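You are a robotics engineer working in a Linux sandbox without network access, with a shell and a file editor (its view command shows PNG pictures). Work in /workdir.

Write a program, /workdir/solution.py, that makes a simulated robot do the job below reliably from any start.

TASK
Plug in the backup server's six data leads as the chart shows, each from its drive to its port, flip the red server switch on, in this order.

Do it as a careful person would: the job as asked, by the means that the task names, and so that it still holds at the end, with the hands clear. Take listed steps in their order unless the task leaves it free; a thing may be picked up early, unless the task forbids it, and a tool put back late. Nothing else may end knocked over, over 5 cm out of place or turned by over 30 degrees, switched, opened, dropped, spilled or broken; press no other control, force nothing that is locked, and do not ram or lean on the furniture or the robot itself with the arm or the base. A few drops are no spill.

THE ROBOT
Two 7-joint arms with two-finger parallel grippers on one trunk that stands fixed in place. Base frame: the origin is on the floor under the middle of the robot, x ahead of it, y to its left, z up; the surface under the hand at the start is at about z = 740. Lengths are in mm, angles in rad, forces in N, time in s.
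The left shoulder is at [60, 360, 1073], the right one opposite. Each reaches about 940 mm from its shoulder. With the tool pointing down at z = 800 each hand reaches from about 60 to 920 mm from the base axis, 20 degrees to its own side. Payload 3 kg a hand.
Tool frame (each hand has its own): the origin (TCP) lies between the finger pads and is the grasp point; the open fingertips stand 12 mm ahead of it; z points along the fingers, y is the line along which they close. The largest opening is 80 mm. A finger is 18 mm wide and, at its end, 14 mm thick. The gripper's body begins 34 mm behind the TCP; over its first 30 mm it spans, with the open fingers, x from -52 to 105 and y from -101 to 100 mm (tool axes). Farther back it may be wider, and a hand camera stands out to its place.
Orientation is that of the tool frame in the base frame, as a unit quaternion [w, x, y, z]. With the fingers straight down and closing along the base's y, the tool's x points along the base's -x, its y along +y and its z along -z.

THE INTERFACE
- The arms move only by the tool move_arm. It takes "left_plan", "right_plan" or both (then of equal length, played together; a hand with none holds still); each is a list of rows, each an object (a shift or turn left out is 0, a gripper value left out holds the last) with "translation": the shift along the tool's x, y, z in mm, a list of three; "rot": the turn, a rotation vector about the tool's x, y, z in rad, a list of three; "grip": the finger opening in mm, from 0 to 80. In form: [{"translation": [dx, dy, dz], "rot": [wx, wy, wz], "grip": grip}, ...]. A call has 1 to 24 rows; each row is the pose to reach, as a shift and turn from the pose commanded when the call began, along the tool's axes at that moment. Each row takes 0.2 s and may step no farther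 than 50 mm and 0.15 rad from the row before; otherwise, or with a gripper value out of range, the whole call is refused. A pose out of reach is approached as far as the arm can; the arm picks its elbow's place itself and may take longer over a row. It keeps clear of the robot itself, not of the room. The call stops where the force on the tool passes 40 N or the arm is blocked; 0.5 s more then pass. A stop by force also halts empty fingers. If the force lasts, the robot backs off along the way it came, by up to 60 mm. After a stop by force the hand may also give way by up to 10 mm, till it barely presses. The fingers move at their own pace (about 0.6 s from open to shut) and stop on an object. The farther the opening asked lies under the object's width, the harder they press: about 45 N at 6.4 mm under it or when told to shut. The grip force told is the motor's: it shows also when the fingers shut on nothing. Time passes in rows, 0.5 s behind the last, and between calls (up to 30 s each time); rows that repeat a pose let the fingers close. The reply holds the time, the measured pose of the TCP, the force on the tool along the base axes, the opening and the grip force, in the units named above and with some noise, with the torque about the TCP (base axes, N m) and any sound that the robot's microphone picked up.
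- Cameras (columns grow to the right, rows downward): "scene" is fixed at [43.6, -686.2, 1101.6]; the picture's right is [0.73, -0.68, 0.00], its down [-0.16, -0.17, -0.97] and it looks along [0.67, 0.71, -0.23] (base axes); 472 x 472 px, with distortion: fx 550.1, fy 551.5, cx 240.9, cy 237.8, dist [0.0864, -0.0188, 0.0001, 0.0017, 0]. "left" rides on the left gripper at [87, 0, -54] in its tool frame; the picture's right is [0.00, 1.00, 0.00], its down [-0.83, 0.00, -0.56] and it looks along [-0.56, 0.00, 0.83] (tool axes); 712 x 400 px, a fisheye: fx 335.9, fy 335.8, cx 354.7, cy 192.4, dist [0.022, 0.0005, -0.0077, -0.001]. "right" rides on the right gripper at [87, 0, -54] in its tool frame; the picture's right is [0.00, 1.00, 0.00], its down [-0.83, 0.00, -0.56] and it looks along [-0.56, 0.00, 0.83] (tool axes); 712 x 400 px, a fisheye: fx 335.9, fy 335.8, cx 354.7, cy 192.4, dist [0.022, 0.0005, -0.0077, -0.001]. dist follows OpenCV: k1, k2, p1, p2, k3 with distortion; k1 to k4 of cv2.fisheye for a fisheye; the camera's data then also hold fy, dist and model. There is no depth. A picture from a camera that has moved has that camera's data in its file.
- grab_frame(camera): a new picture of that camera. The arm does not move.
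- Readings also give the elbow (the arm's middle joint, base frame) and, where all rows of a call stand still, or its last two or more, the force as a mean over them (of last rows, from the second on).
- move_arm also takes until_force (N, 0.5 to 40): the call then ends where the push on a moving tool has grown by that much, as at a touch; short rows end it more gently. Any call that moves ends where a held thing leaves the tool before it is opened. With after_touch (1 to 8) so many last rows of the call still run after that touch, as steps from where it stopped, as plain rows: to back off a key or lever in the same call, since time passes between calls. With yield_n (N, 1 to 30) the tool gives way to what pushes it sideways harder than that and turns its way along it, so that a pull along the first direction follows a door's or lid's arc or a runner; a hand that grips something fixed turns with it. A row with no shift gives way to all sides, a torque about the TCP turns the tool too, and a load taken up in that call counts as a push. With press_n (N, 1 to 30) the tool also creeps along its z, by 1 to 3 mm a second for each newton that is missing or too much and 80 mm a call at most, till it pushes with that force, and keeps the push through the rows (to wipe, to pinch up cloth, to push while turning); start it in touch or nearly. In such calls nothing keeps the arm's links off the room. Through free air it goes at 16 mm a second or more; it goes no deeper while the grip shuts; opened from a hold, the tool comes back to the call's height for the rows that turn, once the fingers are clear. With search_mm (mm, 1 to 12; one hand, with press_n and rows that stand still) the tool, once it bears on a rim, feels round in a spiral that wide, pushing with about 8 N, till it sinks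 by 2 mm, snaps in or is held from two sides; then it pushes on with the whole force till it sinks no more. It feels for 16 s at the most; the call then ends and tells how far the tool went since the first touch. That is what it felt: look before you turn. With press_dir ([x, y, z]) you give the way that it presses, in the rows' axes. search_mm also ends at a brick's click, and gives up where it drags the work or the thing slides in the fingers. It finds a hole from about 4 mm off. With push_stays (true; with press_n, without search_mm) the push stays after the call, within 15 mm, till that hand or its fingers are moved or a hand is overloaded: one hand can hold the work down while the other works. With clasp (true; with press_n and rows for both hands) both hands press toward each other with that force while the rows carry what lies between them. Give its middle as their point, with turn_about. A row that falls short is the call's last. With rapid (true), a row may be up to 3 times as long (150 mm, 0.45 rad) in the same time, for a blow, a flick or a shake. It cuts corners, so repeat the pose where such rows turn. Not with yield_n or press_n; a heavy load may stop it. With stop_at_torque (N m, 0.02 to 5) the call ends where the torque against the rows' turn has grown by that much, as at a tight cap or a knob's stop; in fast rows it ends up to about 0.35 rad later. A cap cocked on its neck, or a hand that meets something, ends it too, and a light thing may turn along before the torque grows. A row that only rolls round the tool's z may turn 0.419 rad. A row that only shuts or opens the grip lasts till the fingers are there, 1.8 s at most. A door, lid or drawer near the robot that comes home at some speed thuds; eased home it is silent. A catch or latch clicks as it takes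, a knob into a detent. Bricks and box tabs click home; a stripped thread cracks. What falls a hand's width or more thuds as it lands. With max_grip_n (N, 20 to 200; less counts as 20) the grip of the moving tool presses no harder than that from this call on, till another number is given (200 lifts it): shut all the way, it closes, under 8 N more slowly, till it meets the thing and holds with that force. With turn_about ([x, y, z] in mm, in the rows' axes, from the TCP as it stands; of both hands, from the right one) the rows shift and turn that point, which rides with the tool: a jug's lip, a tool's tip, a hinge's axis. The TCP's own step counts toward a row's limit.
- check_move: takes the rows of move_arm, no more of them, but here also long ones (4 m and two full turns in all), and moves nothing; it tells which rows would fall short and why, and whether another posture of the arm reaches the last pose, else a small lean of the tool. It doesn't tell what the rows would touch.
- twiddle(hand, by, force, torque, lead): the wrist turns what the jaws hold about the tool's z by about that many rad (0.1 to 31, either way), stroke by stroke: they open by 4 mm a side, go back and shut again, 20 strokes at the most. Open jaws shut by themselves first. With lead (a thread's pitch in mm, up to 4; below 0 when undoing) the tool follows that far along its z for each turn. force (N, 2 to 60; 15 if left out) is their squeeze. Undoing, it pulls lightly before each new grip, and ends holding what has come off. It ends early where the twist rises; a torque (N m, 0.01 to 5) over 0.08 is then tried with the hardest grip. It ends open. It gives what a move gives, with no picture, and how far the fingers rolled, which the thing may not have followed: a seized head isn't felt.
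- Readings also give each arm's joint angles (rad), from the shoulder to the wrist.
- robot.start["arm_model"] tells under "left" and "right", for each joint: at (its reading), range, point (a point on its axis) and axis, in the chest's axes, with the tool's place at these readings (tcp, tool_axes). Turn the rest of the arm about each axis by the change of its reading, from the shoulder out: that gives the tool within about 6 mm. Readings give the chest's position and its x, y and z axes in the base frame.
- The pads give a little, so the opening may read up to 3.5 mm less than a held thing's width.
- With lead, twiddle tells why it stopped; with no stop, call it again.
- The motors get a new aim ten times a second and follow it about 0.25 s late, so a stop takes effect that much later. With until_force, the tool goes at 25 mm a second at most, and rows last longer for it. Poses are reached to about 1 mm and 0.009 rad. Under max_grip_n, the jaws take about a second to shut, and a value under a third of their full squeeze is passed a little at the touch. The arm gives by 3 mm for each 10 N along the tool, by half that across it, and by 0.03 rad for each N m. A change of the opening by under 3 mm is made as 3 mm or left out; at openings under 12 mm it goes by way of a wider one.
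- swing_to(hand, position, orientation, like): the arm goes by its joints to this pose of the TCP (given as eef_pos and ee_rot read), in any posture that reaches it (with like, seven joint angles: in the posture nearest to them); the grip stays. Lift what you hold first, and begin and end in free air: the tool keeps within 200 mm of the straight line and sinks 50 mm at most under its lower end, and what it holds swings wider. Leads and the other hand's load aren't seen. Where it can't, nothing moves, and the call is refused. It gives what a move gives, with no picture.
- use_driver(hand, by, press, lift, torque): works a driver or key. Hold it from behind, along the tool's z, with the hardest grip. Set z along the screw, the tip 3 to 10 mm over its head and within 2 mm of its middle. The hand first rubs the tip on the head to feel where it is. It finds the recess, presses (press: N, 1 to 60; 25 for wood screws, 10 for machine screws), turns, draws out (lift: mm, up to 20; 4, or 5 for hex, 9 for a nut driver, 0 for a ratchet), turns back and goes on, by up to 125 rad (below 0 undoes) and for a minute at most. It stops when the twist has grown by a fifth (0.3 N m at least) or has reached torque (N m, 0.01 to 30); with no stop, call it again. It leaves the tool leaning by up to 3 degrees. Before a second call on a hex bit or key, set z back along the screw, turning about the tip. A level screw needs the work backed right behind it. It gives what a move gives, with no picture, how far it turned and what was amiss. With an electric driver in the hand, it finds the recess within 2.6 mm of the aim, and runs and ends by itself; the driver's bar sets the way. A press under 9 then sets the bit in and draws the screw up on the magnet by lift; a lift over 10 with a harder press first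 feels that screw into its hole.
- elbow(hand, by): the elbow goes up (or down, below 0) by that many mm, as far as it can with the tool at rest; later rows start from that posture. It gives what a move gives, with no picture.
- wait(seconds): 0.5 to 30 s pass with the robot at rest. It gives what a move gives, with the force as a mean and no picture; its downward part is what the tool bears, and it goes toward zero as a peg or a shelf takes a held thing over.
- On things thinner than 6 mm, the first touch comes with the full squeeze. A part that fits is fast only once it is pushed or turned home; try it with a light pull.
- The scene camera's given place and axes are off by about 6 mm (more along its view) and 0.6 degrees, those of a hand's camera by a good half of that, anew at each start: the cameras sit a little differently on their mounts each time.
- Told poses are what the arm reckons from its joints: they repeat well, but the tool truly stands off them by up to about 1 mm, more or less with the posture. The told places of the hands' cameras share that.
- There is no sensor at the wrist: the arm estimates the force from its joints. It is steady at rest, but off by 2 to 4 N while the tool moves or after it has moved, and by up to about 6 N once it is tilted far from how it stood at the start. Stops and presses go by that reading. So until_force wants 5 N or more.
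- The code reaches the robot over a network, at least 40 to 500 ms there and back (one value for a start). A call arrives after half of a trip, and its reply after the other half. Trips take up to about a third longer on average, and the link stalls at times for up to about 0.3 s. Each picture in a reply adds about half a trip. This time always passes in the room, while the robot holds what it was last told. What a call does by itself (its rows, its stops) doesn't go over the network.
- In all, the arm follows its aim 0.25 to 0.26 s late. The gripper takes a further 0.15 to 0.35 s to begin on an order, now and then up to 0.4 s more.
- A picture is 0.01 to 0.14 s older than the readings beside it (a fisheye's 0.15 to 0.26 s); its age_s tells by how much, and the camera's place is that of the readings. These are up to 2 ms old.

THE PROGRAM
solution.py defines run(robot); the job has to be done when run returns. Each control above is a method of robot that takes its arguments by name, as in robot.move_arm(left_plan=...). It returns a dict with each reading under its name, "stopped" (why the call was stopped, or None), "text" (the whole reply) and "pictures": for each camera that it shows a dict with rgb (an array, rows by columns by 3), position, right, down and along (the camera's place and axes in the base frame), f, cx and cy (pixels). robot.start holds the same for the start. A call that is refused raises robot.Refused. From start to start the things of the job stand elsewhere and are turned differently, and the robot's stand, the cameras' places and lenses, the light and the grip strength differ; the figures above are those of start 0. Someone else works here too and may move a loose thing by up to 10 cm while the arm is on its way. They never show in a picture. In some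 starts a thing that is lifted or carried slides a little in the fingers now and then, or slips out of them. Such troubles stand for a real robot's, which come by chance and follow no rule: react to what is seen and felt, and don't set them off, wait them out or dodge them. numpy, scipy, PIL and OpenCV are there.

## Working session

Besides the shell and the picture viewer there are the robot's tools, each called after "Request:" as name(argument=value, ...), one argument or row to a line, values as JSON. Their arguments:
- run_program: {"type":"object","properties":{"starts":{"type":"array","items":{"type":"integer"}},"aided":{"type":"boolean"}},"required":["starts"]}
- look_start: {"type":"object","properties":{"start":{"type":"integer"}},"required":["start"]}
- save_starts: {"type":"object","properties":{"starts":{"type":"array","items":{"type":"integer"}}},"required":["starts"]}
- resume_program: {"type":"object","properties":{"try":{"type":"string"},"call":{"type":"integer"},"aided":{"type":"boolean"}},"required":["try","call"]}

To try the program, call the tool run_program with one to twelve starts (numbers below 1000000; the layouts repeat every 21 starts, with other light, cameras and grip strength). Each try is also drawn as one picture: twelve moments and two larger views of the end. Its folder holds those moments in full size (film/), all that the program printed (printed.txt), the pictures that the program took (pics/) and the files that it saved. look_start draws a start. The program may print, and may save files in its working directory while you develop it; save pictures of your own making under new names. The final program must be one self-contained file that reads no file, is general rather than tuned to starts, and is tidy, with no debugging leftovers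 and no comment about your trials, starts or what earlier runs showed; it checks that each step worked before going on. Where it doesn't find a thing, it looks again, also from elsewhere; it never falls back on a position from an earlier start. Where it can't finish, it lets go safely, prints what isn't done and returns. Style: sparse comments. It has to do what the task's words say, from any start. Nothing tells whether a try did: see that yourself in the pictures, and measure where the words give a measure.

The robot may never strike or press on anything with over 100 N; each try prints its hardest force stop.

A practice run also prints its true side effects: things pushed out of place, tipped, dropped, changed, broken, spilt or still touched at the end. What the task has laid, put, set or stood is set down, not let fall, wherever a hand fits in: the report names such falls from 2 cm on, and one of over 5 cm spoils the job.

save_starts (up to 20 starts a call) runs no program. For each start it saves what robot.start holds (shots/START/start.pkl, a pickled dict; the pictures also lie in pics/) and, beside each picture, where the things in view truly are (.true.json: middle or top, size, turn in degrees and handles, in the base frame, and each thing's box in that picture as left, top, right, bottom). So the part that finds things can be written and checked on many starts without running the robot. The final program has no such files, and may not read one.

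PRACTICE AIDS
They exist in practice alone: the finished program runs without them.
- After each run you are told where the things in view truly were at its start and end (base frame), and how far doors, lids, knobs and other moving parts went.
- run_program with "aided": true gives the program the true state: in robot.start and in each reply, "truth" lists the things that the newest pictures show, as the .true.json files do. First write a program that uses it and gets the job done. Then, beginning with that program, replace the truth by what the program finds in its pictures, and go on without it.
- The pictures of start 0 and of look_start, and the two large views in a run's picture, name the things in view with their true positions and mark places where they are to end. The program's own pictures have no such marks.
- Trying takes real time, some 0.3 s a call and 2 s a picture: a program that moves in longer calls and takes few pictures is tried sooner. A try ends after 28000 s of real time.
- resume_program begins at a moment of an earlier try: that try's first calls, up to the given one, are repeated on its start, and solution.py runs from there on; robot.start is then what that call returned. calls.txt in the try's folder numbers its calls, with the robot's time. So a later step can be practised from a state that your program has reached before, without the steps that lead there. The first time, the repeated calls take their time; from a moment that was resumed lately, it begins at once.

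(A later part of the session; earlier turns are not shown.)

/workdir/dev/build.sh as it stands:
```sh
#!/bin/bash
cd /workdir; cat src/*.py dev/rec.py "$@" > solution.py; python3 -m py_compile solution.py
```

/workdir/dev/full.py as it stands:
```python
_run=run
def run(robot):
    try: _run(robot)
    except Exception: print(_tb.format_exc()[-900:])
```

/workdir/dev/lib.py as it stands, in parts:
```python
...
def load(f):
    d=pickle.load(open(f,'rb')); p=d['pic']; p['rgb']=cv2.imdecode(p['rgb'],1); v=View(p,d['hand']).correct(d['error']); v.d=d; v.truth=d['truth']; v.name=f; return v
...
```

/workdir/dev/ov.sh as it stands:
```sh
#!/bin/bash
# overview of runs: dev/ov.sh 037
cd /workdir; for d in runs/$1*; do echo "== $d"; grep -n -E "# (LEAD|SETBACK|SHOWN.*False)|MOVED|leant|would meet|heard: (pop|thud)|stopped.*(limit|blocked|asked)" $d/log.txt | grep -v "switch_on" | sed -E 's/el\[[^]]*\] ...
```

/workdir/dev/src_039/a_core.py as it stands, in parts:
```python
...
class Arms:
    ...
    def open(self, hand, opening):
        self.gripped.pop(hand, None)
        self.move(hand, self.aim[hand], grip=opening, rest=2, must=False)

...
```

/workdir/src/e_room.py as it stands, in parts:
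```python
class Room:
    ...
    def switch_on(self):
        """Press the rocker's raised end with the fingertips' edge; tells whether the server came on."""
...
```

```bash
cd /workdir && dev/build.sh dev/full.py && ls runs | tail -3
```

```text
039_start34
039_start38
039_start39
```

Request:
run_program(
  starts=[59,52,55,33,26,35,36,21],
  aided=true,
)

```text
start 59: the program ran to its end; ended at 1402 s after 741 calls; force stops 0; side effects: none; picture: runs/040_start59/film.png
truly, at the start (base frame, mm): red data lead middle [651.0, 130.0, 744.0]; red plug middle [574.0, 208.0, 746.0], turned -124.0 degrees; red plug middle [548.0, 168.0, 746.0], turned -123.0 degrees; yellow data lead middle [708.0, -391.0, 743.0]; yellow plug middle [609.0, -345.0, 746.0], turned -102.0 degrees; yellow plug middle [599.0, -392.0, 746.0], turned -102.0 degrees; green data lead middle [707.0, 401.0, 743.0]; green plug middle [606.0, 442.0, 746.0], turned -99.0 degrees; green plug middle [598.0, 395.0, 746.0], turned -99.0 degrees; blue data lead middle [719.0, -524.0, 743.0]; blue plug middle [622.0, -474.0, 746.0], turned -105.0 degrees; blue plug middle [610.0, -520.0, 746.0], turned -105.0 degrees; white data lead middle [589.0, 208.0, 743.0]; white plug middle [502.0, 274.0, 746.0], turned -115.0 degrees; white plug middle [482.0, 230.0, 746.0], turned -115.0 degrees; purple data lead middle [531.0, -152.0, 743.0]
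truly, at the end (base frame, mm): red data lead middle [677.0, 19.0, 859.0]; red plug middle [615.0, 2.0, 792.0], turned -175.0 degrees; red plug middle [748.0, 57.0, 870.0], turned -176.0 degrees; yellow data lead middle [726.0, -69.0, 877.0]; yellow plug middle [753.0, 17.0, 870.0], turned -175.0 degrees; yellow plug middle [624.0, -77.0, 792.0], turned 5.0 degrees; green data lead middle [693.0, -19.0, 839.0]; green plug middle [757.0, -23.0, 870.0], turned -176.0 degrees; green plug middle [611.0, 42.0, 792.0], turned 5.0 degrees; blue data lead middle [691.0, -70.0, 848.0]; blue plug middle [633.0, -157.0, 792.0], turned -172.0 degrees; blue plug middle [761.0, -63.0, 870.0], turned 7.0 degrees; white data lead middle [714.0, -22.0, 874.0]; white plug middle [620.0, -37.0, 792.0], turned -174.0 degrees; white plug middle [765.0, -102.0, 870.0], turned 8.0 degrees; purple data lead middle [712.0, -149.0, 839.0]
All six leads are plugged in, and the server is on.

start 52: the program ran to its end; ended at 1414 s after 718 calls; force stops 0; side effects: none; picture: runs/040_start52/film.png
truly, at the start (base frame, mm): red data lead middle [553.0, 37.0, 743.0]; red plug middle [463.0, 99.0, 746.0], turned -110.0 degrees; red plug middle [445.0, 55.0, 746.0], turned -113.0 degrees; yellow data lead middle [542.0, -405.0, 743.0]; yellow plug middle [433.0, -392.0, 746.0], turned -84.0 degrees; yellow plug middle [438.0, -440.0, 746.0], turned -84.0 degrees; green data lead middle [558.0, 262.0, 743.0]; green plug middle [469.0, 326.0, 746.0], turned -113.0 degrees; green plug middle [450.0, 281.0, 746.0], turned -113.0 degrees; blue data lead middle [591.0, -560.0, 743.0]; blue plug middle [490.0, -518.0, 746.0], turned -100.0 degrees; blue plug middle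 [482.0, -565.0, 746.0], turned -100.0 degrees; white data lead middle [563.0, 152.0, 743.0]; white plug middle [478.0, 220.0, 746.0], turned -116.0 degrees; white plug middle [457.0, 177.0, 746.0], turned -116.0 degrees; purple data lead middle [556.0, -328.0, 743.0]
truly, at the end (base frame, mm): red data lead middle [703.0, -53.0, 875.0]; red plug middle [751.0, 23.0, 870.0], turned -177.0 degrees; red plug middle [617.0, -27.0, 792.0], turned 3.0 degrees; yellow data lead middle [725.0, -103.0, 877.0]; yellow plug middle [755.0, -16.0, 870.0], turned -177.0 degrees; yellow plug middle [623.0, -106.0, 792.0], turned 2.0 degrees; green data lead middle [692.0, -59.0, 843.0]; green plug middle [757.0, -56.0, 870.0], turned -178.0 degrees; green plug middle [614.0, 13.0, 792.0], turned 2.0 degrees; blue data lead middle [679.0, -88.0, 862.0]; blue plug middle [629.0, -186.0, 792.0], turned 6.0 degrees; blue plug middle [760.0, -96.0, 870.0], turned 6.0 degrees; white data lead middle [712.0, -56.0, 892.0]; white plug middle [620.0, -67.0, 792.0], turned -175.0 degrees; white plug middle [763.0, -136.0, 870.0], turned 4.0 degrees; purple data lead middle [709.0, -113.0, 882.0]
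All six leads are plugged in, and the server is on.

start 55: the program ran to its end; ended at 2042 s after 1381 calls; force stops 0; side effects: nas yellow lead a on the floor; picture: runs/040_start55/film.png
truly, at the start (base frame, mm): red data lead middle [602.0, 91.0, 743.0]; red plug middle [519.0, 163.0, 746.0], turned -119.0 degrees; red plug middle [496.0, 121.0, 746.0], turned -119.0 degrees; yellow data lead middle [623.0, -396.0, 743.0]; yellow plug middle [518.0, -366.0, 746.0], turned -93.0 degrees; yellow plug middle [515.0, -414.0, 746.0], turned -93.0 degrees; green data lead middle [537.0, 353.0, 743.0]; green plug middle [433.0, 321.0, 746.0], turned -60.0 degrees; green plug middle [456.0, 279.0, 746.0], turned -60.0 degrees; blue data lead middle [739.0, -629.0, 743.0]; blue plug middle [670.0, -543.0, 746.0], turned -128.0 degrees; blue plug middle [640.0, -581.0, 746.0], turned -128.0 degrees; white data lead middle [718.0, 298.0, 743.0]; white plug middle [609.0, 287.0, 746.0], turned -72.0 degrees; white plug middle [624.0, 242.0, 746.0], turned -72.0 degrees; purple data lead middle [578.0, -228.0, 743.0]
truly, at the end (base frame, mm): red data lead middle [750.0, -44.0, 873.0]; red plug middle [811.0, 25.0, 870.0], turned 177.0 degrees; red plug middle [672.0, -9.0, 792.0], turned -3.0 degrees; yellow data lead middle [311.0, -78.0, 30.0]; yellow plug middle [272.0, -190.0, 10.0], turned -180.0 degrees; yellow plug middle [216.0, -98.0, 56.0], turned 65.0 degrees; green data lead middle [740.0, -50.0, 846.0]; green plug middle [808.0, -54.0, 870.0], turned 176.0 degrees; green plug middle [674.0, 31.0, 792.0], turned -4.0 degrees; blue data lead middle [740.0, -114.0, 841.0]; blue plug middle [807.0, -94.0, 870.0], turned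 -1.0 degrees; blue plug middle [665.0, -169.0, 792.0], turned 0.0 degrees; white data lead middle [764.0, -49.0, 892.0]; white plug middle [671.0, -49.0, 792.0], turned 179.0 degrees; white plug middle [805.0, -134.0, 870.0], turned -1.0 degrees; purple data lead middle [749.0, -99.0, 896.0]
Not done: the yellow lead is not plugged in: no yellow plug was found within reach.
Not done: the switch was left off.

start 33: the program ran to its end; ended at 1108 s after 711 calls; force stops 1, the hardest at 40 N; side effects: none; picture: runs/040_start33/film.png
truly, at the start (base frame, mm): red data lead middle [678.0, 156.0, 743.0]; red plug middle [594.0, 225.0, 746.0], turned -117.0 degrees; red plug middle [572.0, 183.0, 746.0], turned -117.0 degrees; yellow data lead middle [577.0, -340.0, 743.0]; yellow plug middle [464.0, -339.0, 746.0], turned -57.0 degrees; yellow plug middle [490.0, -379.0, 746.0], turned -57.0 degrees; green data lead middle [516.0, 353.0, 743.0]; green plug middle [431.0, 421.0, 746.0], turned -112.0 degrees; green plug middle [409.0, 378.0, 746.0], turned -116.0 degrees; blue data lead middle [508.0, -429.0, 743.0]; blue plug middle [398.0, -438.0, 746.0], turned -73.0 degrees; blue plug middle [413.0, -484.0, 746.0], turned -73.0 degrees; white data lead middle [563.0, 332.0, 744.0]; white plug middle [455.0, 317.0, 746.0], turned -69.0 degrees; white plug middle [471.0, 271.0, 746.0], turned -71.0 degrees; purple data lead middle [681.0, -300.0, 743.0]
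truly, at the end (base frame, mm): red data lead middle [657.0, -25.0, 892.0]; red plug middle [564.0, 4.0, 792.0], turned 174.0 degrees; red plug middle [704.0, 33.0, 870.0], turned -6.0 degrees; yellow data lead middle [655.0, -82.0, 868.0]; yellow plug middle [701.0, -7.0, 870.0], turned -6.0 degrees; yellow plug middle [556.0, -75.0, 792.0], turned -6.0 degrees; green data lead middle [638.0, -43.0, 852.0]; green plug middle [567.0, 44.0, 792.0], turned 174.0 degrees; green plug middle [698.0, -47.0, 870.0], turned -6.0 degrees; blue data lead middle [616.0, -68.0, 862.0]; blue plug middle [550.0, -155.0, 792.0], turned -3.0 degrees; blue plug middle [694.0, -87.0, 870.0], turned -3.0 degrees; white data lead middle [651.0, -40.0, 888.0]; white plug middle [560.0, -36.0, 792.0], turned 175.0 degrees; white plug middle [691.0, -127.0, 870.0], turned -4.0 degrees; purple data lead middle [640.0, -93.0, 890.0]
All six leads are plugged in, and the server is on.

start 26: the program ran to its end; ended at 1191 s after 766 calls; force stops 1, the hardest at 40 N; side effects: none; picture: runs/040_start26/film.png
truly, at the start (base frame, mm): red data lead middle [542.0, 169.0, 743.0]; red plug middle [435.0, 154.0, 746.0], turned -73.0 degrees; red plug middle [449.0, 108.0, 746.0], turned -73.0 degrees; yellow data lead middle [535.0, -308.0, 743.0]; yellow plug middle [434.0, -275.0, 746.0], turned -53.0 degrees; yellow plug middle [463.0, -314.0, 746.0], turned -53.0 degrees; green data lead middle [598.0, 365.0, 743.0]; green plug middle [516.0, 437.0, 746.0], turned -119.0 degrees; green plug middle [493.0, 395.0, 746.0], turned -119.0 degrees; blue data lead middle [686.0, -485.0, 743.0]; blue plug middle [576.0, -485.0, 746.0], turned -77.0 degrees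; blue plug middle [587.0, -532.0, 746.0], turned -77.0 degrees; white data lead middle [578.0, 243.0, 743.0]; white plug middle [474.0, 209.0, 746.0], turned -59.0 degrees; white plug middle [498.0, 168.0, 746.0], turned -59.0 degrees; purple data lead middle [675.0, -284.0, 743.0]
truly, at the end (base frame, mm): red data lead middle [719.0, -28.0, 868.0]; red plug middle [623.0, -6.0, 792.0], turned 177.0 degrees; red plug middle [762.0, 30.0, 870.0], turned -4.0 degrees; yellow data lead middle [711.0, -86.0, 877.0]; yellow plug middle [761.0, -10.0, 870.0], turned -4.0 degrees; yellow plug middle [621.0, -86.0, 792.0], turned -3.0 degrees; green data lead middle [693.0, -46.0, 846.0]; green plug middle [760.0, -50.0, 870.0], turned 176.0 degrees; green plug middle [625.0, 34.0, 792.0], turned -4.0 degrees; blue data lead middle [693.0, -109.0, 837.0]; blue plug middle [759.0, -90.0, 870.0], turned 0.0 degrees; blue plug middle [619.0, -166.0, 792.0], turned 0.0 degrees; white data lead middle [716.0, -45.0, 879.0]; white plug middle [622.0, -46.0, 792.0], turned 179.0 degrees; white plug middle [758.0, -130.0, 870.0], turned -1.0 degrees; purple data lead middle [710.0, -100.0, 881.0]
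All six leads are plugged in, and the server is on.

start 35: the program ran to its end; ended at 1604 s after 970 calls; force stops 0; side effects: nas yellow lead a on the floor; picture: runs/040_start35/film.png
truly, at the start (base frame, mm): red data lead middle [567.0, 102.0, 743.0]; red plug middle [459.0, 86.0, 746.0], turned -69.0 degrees; red plug middle [476.0, 41.0, 746.0], turned -69.0 degrees; yellow data lead middle [650.0, -378.0, 743.0]; yellow plug middle [542.0, -396.0, 746.0], turned -68.0 degrees; yellow plug middle [561.0, -441.0, 746.0], turned -68.0 degrees; green data lead middle [630.0, 280.0, 743.0]; green plug middle [541.0, 344.0, 746.0], turned -113.0 degrees; green plug middle [522.0, 300.0, 746.0], turned -113.0 degrees; blue data lead middle [552.0, -488.0, 743.0]; blue plug middle [443.0, -474.0, 746.0], turned -85.0 degrees; blue plug middle [448.0, -522.0, 746.0], turned -85.0 degrees; white data lead middle [665.0, 185.0, 743.0]; white plug middle [568.0, 235.0, 746.0], turned -105.0 degrees; white plug middle [556.0, 189.0, 746.0], turned -105.0 degrees; purple data lead middle [567.0, -260.0, 743.0]
truly, at the end (base frame, mm): red data lead middle [733.0, 11.0, 841.0]; red plug middle [661.0, -42.0, 792.0], turned -171.0 degrees; red plug middle [791.0, 18.0, 870.0], turned -173.0 degrees; yellow plug middle [223.0, -78.0, 55.0], turned 79.0 degrees; green data lead middle [737.0, -68.0, 843.0]; green plug middle [804.0, -61.0, 870.0], turned -173.0 degrees; green plug middle [655.0, -3.0, 792.0], turned 7.0 degrees; blue data lead middle [748.0, -132.0, 841.0]; blue plug middle [810.0, -101.0, 870.0], turned 10.0 degrees; blue plug middle [686.0, -201.0, 792.0], turned 11.0 degrees; white data lead middle [744.0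, -92.0, 850.0]; white plug middle [816.0, -140.0, 870.0], turned 10.0 degrees; white plug middle [667.0, -82.0, 792.0], turned 9.0 degrees; purple data lead middle [763.0, -119.0, 880.0]; purple plug middle [679.0, -161.0, 792.0], turned -171.0 degrees; purple plug middle [822.0, -179.0, 870.0], turned 9.0 degrees
truly, parts that move: red server switch turns from 0 (shut) to 26 (open) degrees: -0 at the start, -0 to -0 on the way, -0 at the end
Not done: the yellow lead is not plugged in: no yellow plug was found within reach.
Not done: the switch was left off.

start 36: the program ran to its end; ended at 1135 s after 721 calls; force stops 0; side effects: none; picture: runs/040_start36/film.png
truly, at the start (base frame, mm): red data lead middle [489.0, -10.0, 743.0]; red plug middle [412.0, 69.0, 746.0], turned -123.0 degrees; red plug middle [386.0, 29.0, 746.0], turned -123.0 degrees; yellow data lead middle [561.0, -418.0, 743.0]; yellow plug middle [460.0, -370.0, 746.0], turned -99.0 degrees; yellow plug middle [453.0, -425.0, 746.0], turned -106.0 degrees; green data lead middle [534.0, 318.0, 744.0]; green plug middle [443.0, 384.0, 746.0], turned -112.0 degrees; green plug middle [430.0, 337.0, 746.0], turned -113.0 degrees; blue data lead middle [537.0, -443.0, 744.0]; blue plug middle [434.0, -480.0, 746.0], turned -57.0 degrees; blue plug middle [460.0, -521.0, 746.0], turned -58.0 degrees; white data lead middle [565.0, 240.0, 744.0]; white plug middle [467.0, 283.0, 747.0], turned -94.0 degrees; white plug middle [454.0, 239.0, 746.0], turned -103.0 degrees; purple data lead middle [509.0, -263.0, 743.0]
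truly, at the end (base frame, mm): red data lead middle [686.0, -88.0, 876.0]; red plug middle [742.0, -21.0, 870.0], turned 178.0 degrees; red plug middle [602.0, -57.0, 792.0], turned -2.0 degrees; yellow data lead middle [679.0, -108.0, 854.0]; yellow plug middle [600.0, -137.0, 792.0], turned 178.0 degrees; yellow plug middle [740.0, -61.0, 870.0], turned 176.0 degrees; green data lead middle [675.0, -101.0, 845.0]; green plug middle [738.0, -101.0, 870.0], turned 178.0 degrees; green plug middle [604.0, -17.0, 792.0], turned -4.0 degrees; blue data lead middle [669.0, -137.0, 852.0]; blue plug middle [597.0, -217.0, 792.0], turned -180.0 degrees; blue plug middle [738.0, -141.0, 870.0], turned -1.0 degrees; white data lead middle [694.0, -96.0, 893.0]; white plug middle [601.0, -97.0, 792.0], turned 179.0 degrees; white plug middle [737.0, -181.0, 870.0], turned -1.0 degrees; purple data lead middle [690.0, -153.0, 899.0]
All six leads are plugged in, and the server is on.

start 21: the program ran to its end; ended at 1747 s after 965 calls; force stops 2, the hardest at 40 N; side effects: none; picture: runs/040_start21/film.png
truly, at the start (base frame, mm): red data lead middle [552.0, 209.0, 743.0]; red plug middle [449.0, 239.0, 746.0], turned -98.0 degrees; red plug middle [442.0, 192.0, 746.0], turned -98.0 degrees; yellow data lead middle [603.0, -272.0, 743.0]; yellow plug middle [510.0, -216.0, 746.0], turned -112.0 degrees; yellow plug middle [493.0, -261.0, 746.0], turned -112.0 degrees; green data lead middle [682.0, 455.0, 744.0]; green plug middle [603.0, 533.0, 746.0], turned -125.0 degrees; green plug middle [587.0, 499.0, 746.0], turned -128.0 degrees; blue data lead middle [778.0, -306.0, 743.0]; blue plug middle [669.0, -317.0, 746.0],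 turned -71.0 degrees; blue plug middle [684.0, -363.0, 746.0], turned -71.0 degrees; white data lead middle [703.0, 378.0, 744.0]; white plug middle [597.0, 381.0, 746.0], turned -78.0 degrees; white plug middle [597.0, 341.0, 746.0], turned -84.0 degrees; purple data lead middle [582.0, -53.0, 743.0]
truly, at the end (base frame, mm): red data lead middle [718.0, 133.0, 841.0]; red plug middle [639.0, 94.0, 792.0], turned 179.0 degrees; red plug middle [777.0, 132.0, 870.0], turned 178.0 degrees; yellow data lead middle [741.0, 10.0, 877.0]; yellow plug middle [777.0, 92.0, 870.0], turned 179.0 degrees; yellow plug middle [639.0, 14.0, 792.0], turned -2.0 degrees; green data lead middle [708.0, 55.0, 845.0]; green plug middle [777.0, 52.0, 870.0], turned 178.0 degrees; green plug middle [640.0, 134.0, 792.0], turned -3.0 degrees; blue data lead middle [710.0, -7.0, 840.0]; blue plug middle [776.0, 12.0, 870.0], turned 0.0 degrees; blue plug middle [637.0, -66.0, 792.0], turned 1.0 degrees; white data lead middle [734.0, 56.0, 876.0]; white plug middle [639.0, 54.0, 792.0], turned 180.0 degrees; white plug middle [776.0, -28.0, 870.0], turned 1.0 degrees; purple data lead middle [726.0, 2.0, 885.0]
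truly, parts that move: red server switch turns from 0 (shut) to 26 (open) degrees: -0 at the start, -0 to -0 on the way, -0 at the end
All six leads are plugged in, and the server is on.
```

```bash
cd /workdir && dev/ov.sh 040 30
```

```text
== runs/040_start21
15:green 135:blue 251:yellow 384:red 496:white 
546:   # SETBACK pick the white plug was not taken
590:1052.8 wpick move l p[500 374 764] hd-170 ln0 w25.2 F[0 2 4]  stopped in row 7 (left hand): the force on the tool changed by as much as was asked
594:1059.1 wpick move l p[472 369 761] hd-170 ln0 w15.4 F[0 0 3]  stopped in row 8 (left hand): the force on the tool changed by as much as was asked
596:   # SETBACK pick the white plug was not taken
612:1105.2 wpick move l p[502 344 764] hd160 ln0 w25.2 F[ 0 -1  4]  stopped in row 8 (left hand): the force on the tool changed by as much as was asked
616:1111.3 wpick move l p[475 354 764] hd160 ln0 w15.0 F[ 0 -1  3]  stopped in row 7 (left hand): the force on the tool changed by as much as was asked
618:   # SETBACK pick the white plug was not taken
658:1199.4 wpick move l p[502 375 764] hd-167 ln0 w25.2 F[-1  2  2]  stopped in row 8 (left hand): the force on the tool changed by as much as was asked
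662:1205.7 wpick move l p[474 369 761] hd-167 ln0 w15.0 F[-1  1  3]  stopped in row 8 (left hand): the force on the tool changed by as much as was asked
663:1207.0 wpick move l p[474 369 761] hd-167 ln0 w23.1 F[0 1 2]  | stopped in row 1 (left hand): the force on the tool passed its limit at 40 N 
664:   # SETBACK pick the white plug was not taken
820:purple 
== runs/040_start26
15:green 
110: 167.1 gpress move r p[618  34 799] hd-2 ln45 w11.4 F[-1  1  1]  the right tool went since the first touch: [-2.4, 0.2, -8.8] | heard: snap | | stopped in row 8 (right hand): the force on the tool passed it
116:blue 227:yellow 
239: 363.1 ypick move r p[ 460 -298  764] hd25 ln0 w25.2 F[1 0 2]  | stopped in row 8 (right hand): the force on the tool changed by as much as was asked
363:red 483:white 
539: 824.3 wlet_hang move l p[ 400  110 1090] hd-90 ln25 w16.0 F[1 0 1]  heard: thud | | stopped in row 7 (right hand): the held thing left the tool
540: 824.3 wlet_hang move r p[ 400 -110 1091] hd90 ln25 w0.0 F[ 2  0 -1]  heard: thud | | stopped in row 7 (right hand): the held thing left the tool
541:   # SETBACK let_hang the plug slipped out of the right hand
653:purple 
== runs/040_start33
15:green 126:blue 234:yellow 350:red 463:white 601:purple 
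== runs/040_start35
15:green 128:blue 255:yellow 
346: 570.5 yto_drive move l p[ 332  -16 1251] hd9 ln0 w16.1 F[2 1 0]  left hand out of reach, approached as far as the arm can: row 1 (row 1: the arm would meet the other arm; short by 7.0 mm and 0.0 rad)
347: 570.5 yto_drive move r p[400 -20 941] hd111 ln48 w11.9 F[2 1 2]  left hand out of reach, approached as far as the arm can: row 1 (row 1: the arm would meet the other arm; short by 7.0 mm and 0.0 rad)
348:   # SETBACK to_drive a move ended early: out of reach
349:   # REACH False left [ 804.  -16. 1019.] left hand would fall short: row 1 (row 1: the arm would meet the other arm; short by 523.0 mm and 1.745 rad; another posture of the arm reaches the last pose)
350: 572.0 ylet_hang move l p[ 333  -17 1246] hd9 ln0 w16.1 F[ 2 -1  0]  left hand out of reach, approached as far as the arm can: row 1 (row 1: the arm would meet the other arm; short by 4.0 mm and 0.0 rad)
351: 572.0 ylet_hang move r p[400 -35 950] hd106 ln48 w11.9 F[2 0 2]  left hand out of reach, approached as far as the arm can: row 1 (row 1: the arm would meet the other arm; short by 4.0 mm and 0.0 rad)
352:   # SETBACK let_hang a move ended early: out of reach
353:   # REACH False left [ 804.  -16. 1019.] left hand would fall short: row 1 (row 1: the arm would meet the other arm; short by 521.0 mm and 1.745 rad; another posture of the arm reaches the last pose)
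354: 573.6 ylet_hang move l p[ 332  -17 1242] hd9 ln0 w16.1 F[0 0 1]  left hand out of reach, approached as far as the arm can: row 1 (row 1: the arm would meet the other arm; short by 16.0 mm and 0.0 rad)
355: 573.6 ylet_hang move r p[400 -50 960] hd100 ln48 w11.9 F[ 2 -1  2]  left hand out of reach, approached as far as the arm can: row 1 (row 1: the arm would meet the other arm; short by 16.0 mm and 0.0 rad)
356:   # SETBACK let_hang a move ended early: out of reach
358: 575.1 ylet_hang move l p[ 332  -17 1236] hd9 ln0 w16.1 F[1 1 0]  left hand out of reach, approached as far as the arm can: row 1 (row 1: the arm would meet the other arm; short by 14.0 mm and 0.0 rad)
359: 575.1 ylet_hang move r p[400 -50 960] hd100 ln48 w11.9 F[2 0 2]  left hand out of reach, approached as far as the arm can: row 1 (row 1: the arm would meet the other arm; short by 14.0 mm and 0.0 rad)
360:   # SETBACK let_hang a move ended early: out of reach
361:   # REACH False left [ 804.  -16. 1019.] left hand would fall short: row 1 (row 1: the arm would meet the other arm; short by 487.0 mm and 1.641 rad; another posture of the arm reaches the last pose)
362: 576.9 ylet_hang move l p[ 332  -17 1236] hd9 ln0 w16.1 F[0 1 0]  left hand out of reach, approached as far as the arm can: row 1 (row 1: the arm would meet the other arm; short by 20.0 mm and 0.0 rad)
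363: 576.9 ylet_hang move r p[400 -51 960] hd100 ln48 w11.9 F[2 0 2]  left hand out of reach, approached as far as the arm can: row 1 (row 1: the arm would meet the other arm; short by 20.0 mm and 0.0 rad)
364:   # SETBACK let_hang a move ended early: out of reach
365:   # REACH False left [ 804.  -16. 1019.] left hand would fall short: row 1 (row 1: the arm would meet the other arm; short by 466.0 mm and 1.571 rad; another posture of the arm reaches the last pose)
366: 578.7 ylet_hang move l p[ 332  -17 1234] hd9 ln0 w16.1 F[1 0 0]  left hand out of reach, approached as far as the arm can: row 1 (row 1: the arm would meet the other arm; short by 19.0 mm and 0.0 rad)
367: 578.7 ylet_hang move r p[400 -49 960] hd100 ln48 w11.9 F[2 0 2]  left hand out of reach, approached as far as the arm can: row 1 (row 1: the arm would meet the other arm; short by 19.0 mm and 0.0 rad)
368:   # SETBACK let_hang a move ended early: out of reach
369: 582.2 yset_down move l p[ 334  -17 1232] hd9 ln0 w16.1 F[1 0 0]  left hand out of reach, approached as far as the arm can: row 1 (row 1: the arm would meet the other arm; short by 17.0 mm and 0.0 rad)
370: 582.2 yset_down move r p[409 -62 963] hd94 ln45 w11.9 F[0 0 2]  left hand out of reach, approached as far as the arm can: row 1 (row 1: the arm would meet the other arm; short by 17.0 mm and 0.0 rad)
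371: 585.1 yset_down move l p[ 351  -15 1183] hd9 ln0 w16.1 F[1 0 1]  left hand out of reach, approached as far as the arm can: row 3 (row 3: the arm would meet the other arm; short by 6.0 mm and 0.0 rad)
372: 585.1 yset_down move r p[425 -85 940] hd84 ln39 w11.9 F[1 0 3]  left hand out of reach, approached as far as the arm can: row 3 (row 3: the arm would meet the other arm; short by 6.0 mm and 0.0 rad)
373: 586.9 yset_down move l p[ 351  -15 1183] hd9 ln0 w50.0 F[ 1 -1  2]  heard: thud
379: 620.7 yrise move r p[ 420 -350 1070] hd84 ln39 w50.0 F[ 3 -1  1]  heard: thud, thud, thud
391:red 505:white 623:purple 753:yellow 
== runs/040_start36
15:green 127:blue 
140: 225.3 bhoist move r p[ 400 -400 1285] hd90 ln0 w16.1 F[ 1 -1  0]  heard: thud
240:yellow 
274: 419.7 ypick move r p[ 455 -353  764] hd-94 ln0 w25.1 F[1 0 1]  stopped in row 7 (right hand): the force on the tool changed by as much as was asked
369:red 485:white 603:purple 
== runs/040_start52
15:green 127:blue 241:yellow 349:red 
362: 684.2 rdraw_out move l p[370 233 786] hd-21 ln19 w16.1 F[2 0 1]  stopped in row 13 (left hand): the force on the tool changed by as much as was asked
480:white 600:purple 
== runs/040_start55
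15:green 126:blue 243:yellow 
334: 486.4 yto_drive move l p[ 332  -16 1251] hd6 ln0 w16.1 F[ 1 -2 -1]  left hand out of reach, approached as far as the arm can: row 1 (row 1: the arm would meet the other arm; short by 5.0 mm and 0.0 rad)
335: 486.4 yto_drive move r p[399 -21 943] hd112 ln48 w11.9 F[ 0  4 -2]  left hand out of reach, approached as far as the arm can: row 1 (row 1: the arm would meet the other arm; short by 5.0 mm and 0.0 rad)
336:   # SETBACK to_drive a move ended early: out of reach
337:   # REACH False left [ 818.  -10. 1018.] left hand would fall short: row 1 (row 1: the arm would meet the other arm; short by 539.0 mm and 1.868 rad; another posture of the arm reaches the last pose)
338: 487.4 ylet_hang move l p[ 332  -16 1246] hd6 ln0 w16.1 F[ 0 -2 -2]  left hand out of reach, approached as far as the arm can: row 1 (row 1: the arm would meet the other arm; short by 5.0 mm and 0.0 rad)
339: 487.4 ylet_hang move r p[401 -35 952] hd106 ln48 w11.9 F[ 0  2 -2]  left hand out of reach, approached as far as the arm can: row 1 (row 1: the arm would meet the other arm; short by 5.0 mm and 0.0 rad)
340:   # SETBACK let_hang a move ended early: out of reach
341:   # REACH False left [ 818.  -10. 1018.] left hand would fall short: row 1 (row 1: the arm would meet the other arm; short by 526.0 mm and 1.833 rad; another posture of the arm reaches the last pose)
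342: 488.4 ylet_hang move l p[ 332  -16 1241] hd6 ln0 w16.1 F[ 1 -2 -2]  left hand out of reach, approached as far as the arm can: row 1 (row 1: the arm would meet the other arm; short by 15.0 mm and 0.0 rad)
343: 488.4 ylet_hang move r p[399 -50 959] hd100 ln48 w11.9 F[-2  2 -2]  left hand out of reach, approached as far as the arm can: row 1 (row 1: the arm would meet the other arm; short by 15.0 mm and 0.0 rad)
344:   # SETBACK let_hang a move ended early: out of reach
346: 489.7 ylet_hang move l p[ 332  -16 1234] hd6 ln0 w16.1 F[ 0 -3 -2]  left hand out of reach, approached as far as the arm can: row 1 (row 1: the arm would meet the other arm; short by 13.0 mm and 0.0 rad)
347: 489.7 ylet_hang move r p[400 -50 960] hd100 ln48 w11.9 F[ 0  3 -2]  left hand out of reach, approached as far as the arm can: row 1 (row 1: the arm would meet the other arm; short by 13.0 mm and 0.0 rad)
348:   # SETBACK let_hang a move ended early: out of reach
349:   # REACH False left [ 818.  -10. 1018.] left hand would fall short: row 1 (row 1: the arm would meet the other arm; short by 528.0 mm and 1.85 rad; another posture of the arm reaches the last pose)
350: 491.0 ylet_hang move l p[ 331  -16 1233] hd6 ln0 w16.1 F[ 0 -1 -3]  left hand out of reach, approached as far as the arm can: row 1 (row 1: the arm would meet the other arm; short by 20.0 mm and 0.0 rad)
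351: 491.0 ylet_hang move r p[400 -49 961] hd100 ln48 w11.9 F[-1  4 -1]  left hand out of reach, approached as far as the arm can: row 1 (row 1: the arm would meet the other arm; short by 20.0 mm and 0.0 rad)
352:   # SETBACK let_hang a move ended early: out of reach
353:   # REACH False left [ 818.  -10. 1018.] left hand would fall short: row 1 (row 1: the arm would meet the other arm; short by 527.0 mm and 1.85 rad; another posture of the arm reaches the last pose)
354: 492.0 ylet_hang move l p[ 331  -16 1233] hd6 ln0 w16.1 F[ 0 -1 -3]  left hand out of reach, approached as far as the arm can: row 1 (row 1: the arm would meet the other arm; short by 20.0 mm and 0.0 rad)
355: 492.0 ylet_hang move r p[400 -50 960] hd100 ln48 w11.9 F[ 0  3 -2]  left hand out of reach, approached as far as the arm can: row 1 (row 1: the arm would meet the other arm; short by 20.0 mm and 0.0 rad)
356:   # SETBACK let_hang a move ended early: out of reach
357: 494.9 yset_down move l p[ 335  -14 1229] hd6 ln0 w16.1 F[ 0 -3 -4]  left hand out of reach, approached as far as the arm can: row 1 (row 1: the arm would meet the other arm; short by 13.0 mm and 0.0 rad)
358: 494.9 yset_down move r p[407 -60 962] hd93 ln45 w11.9 F[ 0  2 -2]  left hand out of reach, approached as far as the arm can: row 1 (row 1: the arm would meet the other arm; short by 13.0 mm and 0.0 rad)
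359: 499.2 yset_down move l p[ 346  -10 1200] hd6 ln0 w16.1 F[ 0 -2 -2]  left hand out of reach, approached as far as the arm can: row 2 (row 2: the arm would meet the other arm; short by 7.0 mm and 0.0 rad)
360: 499.2 yset_down move r p[415 -68 947] hd86 ln42 w11.9 F[-1  2  0]  left hand out of reach, approached as far as the arm can: row 2 (row 2: the arm would meet the other arm; short by 7.0 mm and 0.0 rad)
361: 500.9 yset_down move l p[ 347  -10 1200] hd5 ln0 w50.0 F[ 1 -3 -2]  heard: thud
368: 537.0 yrise move r p[ 412 -351 1071] hd86 ln42 w50.0 F[-1  2 -1]  heard: thud, thud, thud, thud
380:red 
== runs/040_start59
15:green 128:blue 241:yellow 354:red 
444: 807.9 rto_drive move l p[400  50 960] hd-100 ln48 w16.1 F[1 1 2]  right hand out of reach, approached as far as the arm can: row 7 (row 7: the arm would meet the other arm; short by 6.0 mm and 0.122 rad)
445: 807.9 rto_drive move r p[ 352   20 1222] hd-18 ln0 w11.5 F[1 0 1]  right hand out of reach, approached as far as the arm can: row 7 (row 7: the arm would meet the other arm; short by 6.0 mm and 0.122 rad)
446:   # SETBACK to_drive a move ended early: out of reach
480:white 613:purple 
```

```bash
cd /workdir && grep -n switch_on runs/040_start21/log.txt | cut -c1-300; cat dev/rec.py | head -120
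```

```text
955:1739.6 pswitch_on move r p[568 -90 801] hd-1 ln15 w0.0 F[-1  1  0] el[ 268 -272 1309] q[ 0.4  0.5  0.1  2.2 -0.7  0.2  1.1] stops so far: 1, the hardest at 40 N
956:1741.7 pswitch_on move r p[570 -90 796] hd-1 ln15 w0.0 F[-1  0  0] el[ 272 -270 1304] q[ 0.4  0.5  0.1  2.2 -0.7  0.2  1.1] heard: click | stops so far: 2, the hardest at 40 N | stopped in row 7 (right hand): the force on the tool passed its limit at 40 N (the readings are from after the stop); 
957:1743.9 pswitch_on move r p[568 -90 858] hd-1 ln15 w0.0 F[-2  1 -2] el[ 238 -291 1338] q[ 0.3  0.4  0.2  2.3 -0.6  0.3  1. ] stops so far: 2, the hardest at 40 N
958:1746.7 pswitch_on swin r p[ 470 -350 1070] hd-0 ln8 w0.0 F[-1  0  0] el[  35 -361 1399] q[ 0.  -0.3  0.   2.4  0.   1.2  0. ] stops so far: 2, the hardest at 40 N
import pickle as _pk, time as _time, traceback as _tb
np.set_printoptions(precision=1,suppress=True,linewidth=200)
_n=[0]; TAG=['']; TRUTH=[None]; COL=['']; LAST=[None]
CAP=[2400]
_log=open('log.txt','w',buffering=1)
def note(*a): _log.write('   # '+' '.join(map(str,a))+'\n')
def _look(self,hand):
    r=self.robot.grab_frame(camera=hand); p=dict(r['pictures'][hand]); v=View(p,hand).correct(self.error[hand])
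    p['rgb']=cv2.imencode('.png',v.rgb)[1]; _n[0]+=1; TRUTH[0]=v.truth=r.get('truth'); v.name=f'{_n[0]:03d}{hand[0]}_{COL[0][:1]}{TAG[0]}'
    L=LAST[0]; held={h:(f.origin,f.R) for h,f in L.held.items()} if L else {}
    _pk.dump(dict(pic=p,hand=hand,error=self.error[hand],truth=v.truth,poses={h:self.pose(h) for h in HANDS},widths={h:self.width(h) for h in HANDS},time=self.read['time'],colour=COL[0],held=held,spot=L.spot if L else None,wide={h:e.wide for h,e in L.ends.items()} if L else None),open(v.name+'.pk','wb'))
    return v
Arms.look=_look
def things(name): return [t for t in TRUTH[0] or [] if t['name']==name]
def versus(plug):
    ts=things(COL[0]+' plug')
    if not ts: return 'no truth'
    c=plug(0.5*Z); t=min(ts,key=lambda t:np.linalg.norm(t['centre']-c)); w=plug.R[:,0]
    return f"d{(c-t['centre']).round(1)} yaw{wrap(np.arctan2(w[1],w[0])-t['yaw']*DEG,np.pi)/DEG:.0f} tilt{np.arccos(np.clip(-plug.R[2,2],-1,1))/DEG:.0f}/{t['tilt']}"
_call=Arms.call; _calls=[0]
def _logged(self,name,**a):
    if self.read['time']>CAP[0]: raise KeyError('dev cap')
    try: return _call(self,name,**a)
    finally:
        r=self.read; hs=[h for h in HANDS if h+'_plan' in a or a.get('hand')==h]
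        extra=[l for l in r['text'].split('\n') if not l.startswith(('left_','right_','chest','time','left joints','right joints'))]
        for h in hs or ['']:
            if h:
                p,R=self.pose(h)
                _log.write(f"{r['time']:6.1f} {COL[0][:1]}{TAG[0]} {name[:4]} {h[0]} p{p.round().astype(int)} hd{heading_of(R)/DEG:.0f} ln{np.arccos(np.clip(-R[2,2],-1,1))/DEG:.0f} w{self.width(h)} F{np.round(r[h+'_wrist_force']).astype(int)} el{np.round(r[h+'_elbow']).astype(int)} q{np.round(r[h+'_joint angles'],1)} {' | '.join(extra)}\n")
            else: _log.write(f"{r['time']:6.1f} {TAG[0]} {name} {' | '.join(extra)}\n")
Arms.call=_logged
def _tagged(cls,name):
    f=getattr(cls,name)
    def g(self,*a,**k):
        old=TAG[0]; TAG[0]=name
        if cls is Lead: COL[0]=self.colour; LAST[0]=self
        if name=='leave' and a[0]==self.driver and not self.drive.wide:
            self.arms.look(self.porter); cv2.imwrite(f'{_n[0]:03d}_scene.png',self.arms.robot.grab_frame(camera='scene')['pictures']['scene']['rgb'][...,::-1])
        if name=='connect': note('LEAD',self.colour)
        try:
            r=f(self,*a,**k)
            if name=='hanging': note('HANG',_n[0],(r[0].origin-self.spot).round(),versus(r[0]),'bend',r[1].round())
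            if name=='inspect':
                h=a[0]; off=self.ends[h].grip.inner(self.held[h]); note('HELD',_n[0],h,'off',off.origin.round(1),'lean',round(np.arctan2(self.held[h].R[0,2],self.held[h].R[2,2])/DEG),'w',self.arms.width(h),self.ready(h),versus(self.arms.tool_of(r).carry(self.held[h])))
            if name=='twist_for': note('TWIST',round(r/DEG))
            if name=='between_fingers': note('AROUND',_n[0],'moved',(grip_axes(self.arms.aim[a[0]][1],self.ends[a[0]].grip)@(r.origin-a[1].origin)).round(1),versus(r))
            if name=='press': note('PRESS',a[0],{x:round(y,2) for x,y in k.items()},r,'depth',round(self.depth(a[0]),1))
            if name=='on_table': note('TABLE',_n[0],[(round(float(s),2),p.origin[:2].round().tolist(),versus(p)) for s,p in r[:3]])
            if name=='port_offset': note('PORT',r.round(1))
            if name=='shown': note('SHOWN',self.colour,a[0].socket,r)
            if name=='survey':
                _pk.dump(dict(server=(self.server.origin,self.server.R),chart=(self.chart.origin,self.chart.R),error=self.arms.error,mount=self.arms.mount,rows=r),open('state.pk','wb'))
            return r
        except Setback as e:
            if not hasattr(e,'seen'): e.seen=1; note('SETBACK',name,e)
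            raise
        finally: TAG[0]=old
    setattr(cls,name,g)
for _name in [n for n in 'on_table search pick draw_out hoist hanging twist_for between_fingers catch inspect let_hang to_drive to_port press port_offset insert rise leave withdraw unplug shown set_down connect'.split() if hasattr(Lead,n)]: _tagged(Lead,_name)
for _name in [n for n in 'survey switch_on overview'.split() if hasattr(Room,n)]: _tagged(Room,_name)
_fit=fit_plug
def fit_plug(sights,*a,**k):
    r=_fit(sights,*a,**k)
    if len(sights)==4: note('NEAR',_n[0],r[1].round(2).tolist(),versus(r[0]))
    return r
_hp=hanging_plug
def hanging_plug(*a):
    r=_hp(*a); note('shares',r[1].round(2).tolist(),versus(r[0])); return r
_reach=Arms.reaches
def _reaches(self,hand,*poses):
    r=_reach(self,hand,*poses)
    if not r: note('REACH',r,hand,poses[-1][0].round(),self.robot.check_move(**{hand+'_plan':self.rows(hand,poses)})['text'][:400].replace('\n',' | '))
    _calls[0]+=1
    return r
Arms.reaches=_reaches
_follow=Room.follow
def follow(self,views):
    old=Frame(self.server.origin.copy(),self.server.R.copy()); s,n=refit_server(views,old,5); r=_follow(self,views)
    note('FOLLOW',_n[0],'n',n,'d',(s(DRIVES[2])-old(DRIVES[2])).round(1),(s(PORTS[2])-old(PORTS[2])).round(1),'yaw',round((s.yaw-old.yaw)/DEG,2),'MOVED %s'%(self.server.origin-old.origin).round(1) if (self.server.origin!=old.origin).any() else ''); return r
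Room.follow=follow
def restore(robot,run,shot=None,row=None):
    """dev: rebuild the state of an earlier try"""
    d=_pk.load(open(f'/workdir/runs/{run}/state.pk','rb'))
    arms=Arms.__new__(Arms); arms.robot=robot; arms.read=robot.start; arms.aim={h:arms.pose(h) for h in HANDS}; arms.error=d['error']; arms.mount=d['mount']; arms.sounds=[]
    arms.gripped={h:arms.width(h) for h in HANDS if 1<arms.width(h)<19}
    room=Room.__new__(Room); room.arms=arms; room.server=Frame(*d['server']); room.chart=Frame(*d['chart']); room.rows=d['rows']
    _pk.dump(d,open('state.pk','wb'))
    if shot is None: return room,None
    import glob; s=_pk.load(open(glob.glob(f'/workdir/runs/{run}/{shot:03d}*.pk')[0],'rb'))
    lead=Lead(room,*[r for r in d['rows'] if r[0]==s['colour']][0]); lead.held={h:Frame(*f) for h,f in s['held'].items()}; LAST[0]=lead; COL[0]=lead.colour
    return room,lead
```

```bash
cd /workdir && ls runs/040_start21 | tail -12; ls runs/040_start21/film; tail -5 runs/040_start21/calls.txt | cut -c1-300; cat runs/040_start21/printed.txt; python3 - <<'E'
import pickle,glob
for r in sorted(glob.glob('runs/040_start*')):
    f=sorted(glob.glob(r+'/*switch_on.pk'))
    for x in f:
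        d=pickle.load(open(x,'rb'))
        print(x,[ (t['name'],{k:v for k,v in t.items() if k not in('name','box')}) for t in d['truth'] if 'switch' in t['name'] or 'server' in t['name']])
E
```

```text
226r_poverview.pk
227r_poverview.pk
228r_poverview.pk
229r_pswitch_on.pk
calls.txt
film
film.png
log.txt
pics
printed.txt
solution.py
state.pk
00_0s.png
01_49s.png
02_104s.png
03_154s.png
04_250s.png
05_393s.png
06_617s.png
07_806s.png
08_991s.png
09_1158s.png
10_1431s.png
11_1747s.png
954 1739.6 s move_arm
955 1741.7 s move_arm
956 1743.9 s move_arm
957 1744.2 s grab_frame
958 1746.7 s swing_to
All six leads are plugged in, and the server is on.
runs/040_start21/229r_pswitch_on.pk []
runs/040_start26/198r_pswitch_on.pk []
runs/040_start33/187r_pswitch_on.pk []
runs/040_start36/183r_pswitch_on.pk []
runs/040_start52/180r_pswitch_on.pk []
runs/040_start59/190r_pswitch_on.pk []
```

View /workdir/runs/040_start21/film.png

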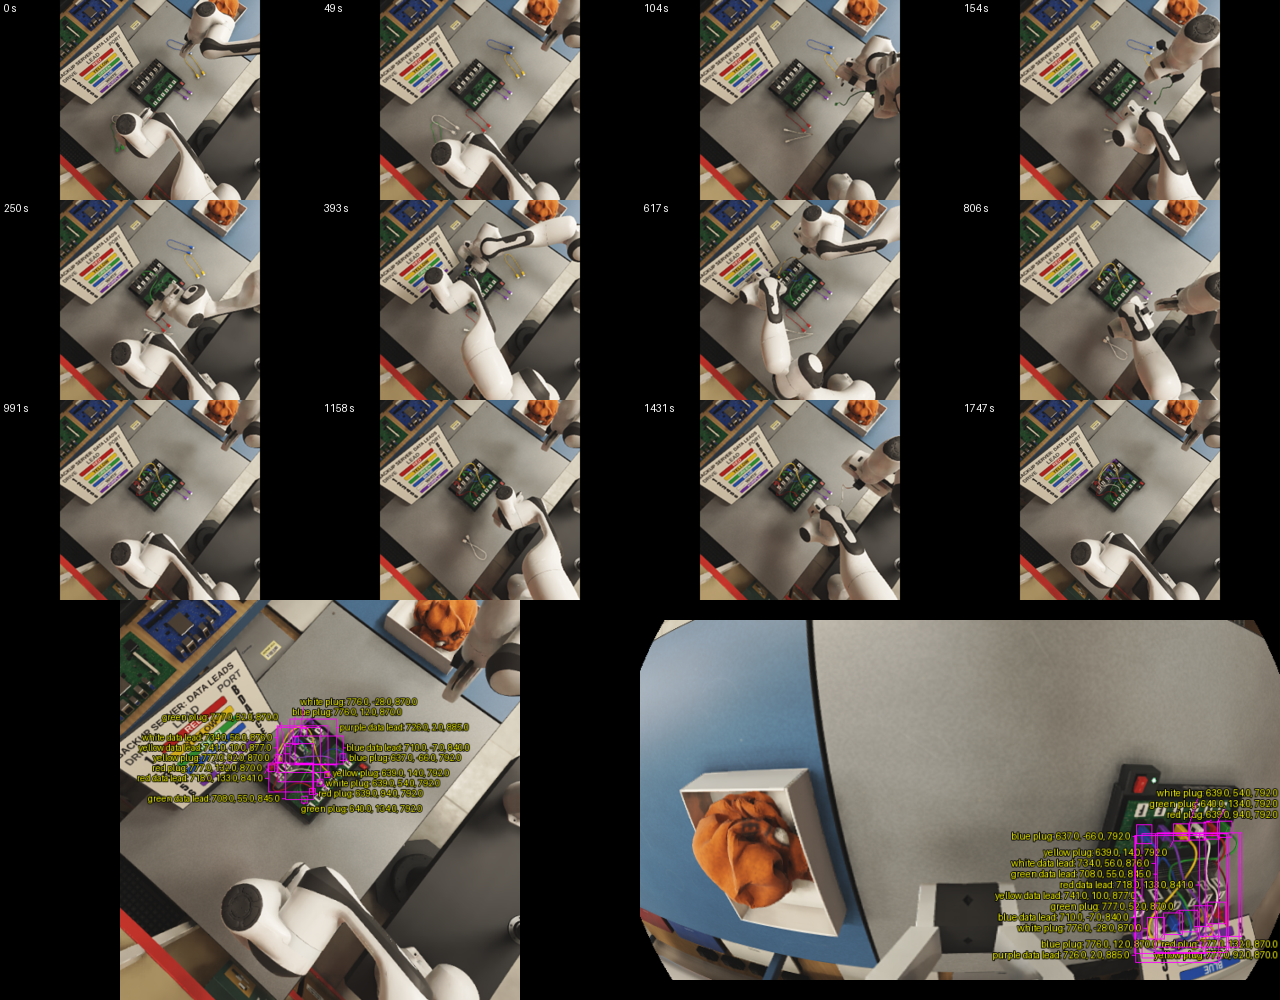

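```bash
cd /workdir && cat dev/show.py; python3 - <<'E'
import pickle,glob,cv2,numpy as np
ims=[]
for x in ['runs/040_start21/227r_poverview.pk','runs/040_start21/229r_pswitch_on.pk','runs/040_start26/196r_poverview.pk','runs/040_start26/198r_pswitch_on.pk']:
    d=pickle.load(open(x,'rb')); ims.append(cv2.imdecode(d['pic']['rgb'],1)[...,::-1]); print(x,[t['name'] for t in d['truth']])
cv2.imwrite('v/a.png',np.vstack([np.hstack(ims[:2]),np.hstack(ims[2:])]))
E
grep -rl "parts that move" runs/*/printed.txt runs/*/calls.txt 2>/dev/null | head
```

```text
exec(open('/workdir/dev/lib.py').read())
cols,s=int(sys.argv[1]),float(sys.argv[2])
montage([shown(load(f),s) for f in sys.argv[3:]],cols)
runs/040_start21/227r_poverview.pk ['red data lead', 'red plug', 'red plug', 'yellow data lead', 'yellow plug', 'yellow plug', 'green data lead', 'green plug', 'green plug', 'blue data lead', 'blue plug', 'blue plug', 'white data lead', 'white plug', 'white plug', 'purple data lead']
runs/040_start21/229r_pswitch_on.pk ['red data lead', 'red plug', 'red plug', 'yellow data lead', 'yellow plug', 'yellow plug', 'green data lead', 'green plug', 'green plug', 'blue data lead', 'blue plug', 'blue plug', 'white data lead', 'white plug', 'white plug', 'purple data lead']
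runs/040_start26/196r_poverview.pk ['red data lead', 'red plug', 'red plug', 'yellow data lead', 'yellow plug', 'yellow plug', 'green data lead', 'green plug', 'green plug', 'blue data lead', 'blue plug', 'blue plug', 'white data lead', 'white plug', 'white plug', 'purple data lead']
runs/040_start26/198r_pswitch_on.pk ['red data lead', 'red plug', 'red plug', 'yellow data lead', 'yellow plug', 'yellow plug', 'green data lead', 'green plug', 'green plug', 'blue data lead', 'blue plug', 'blue plug', 'white data lead', 'white plug', 'white plug', 'purple data lead']
```

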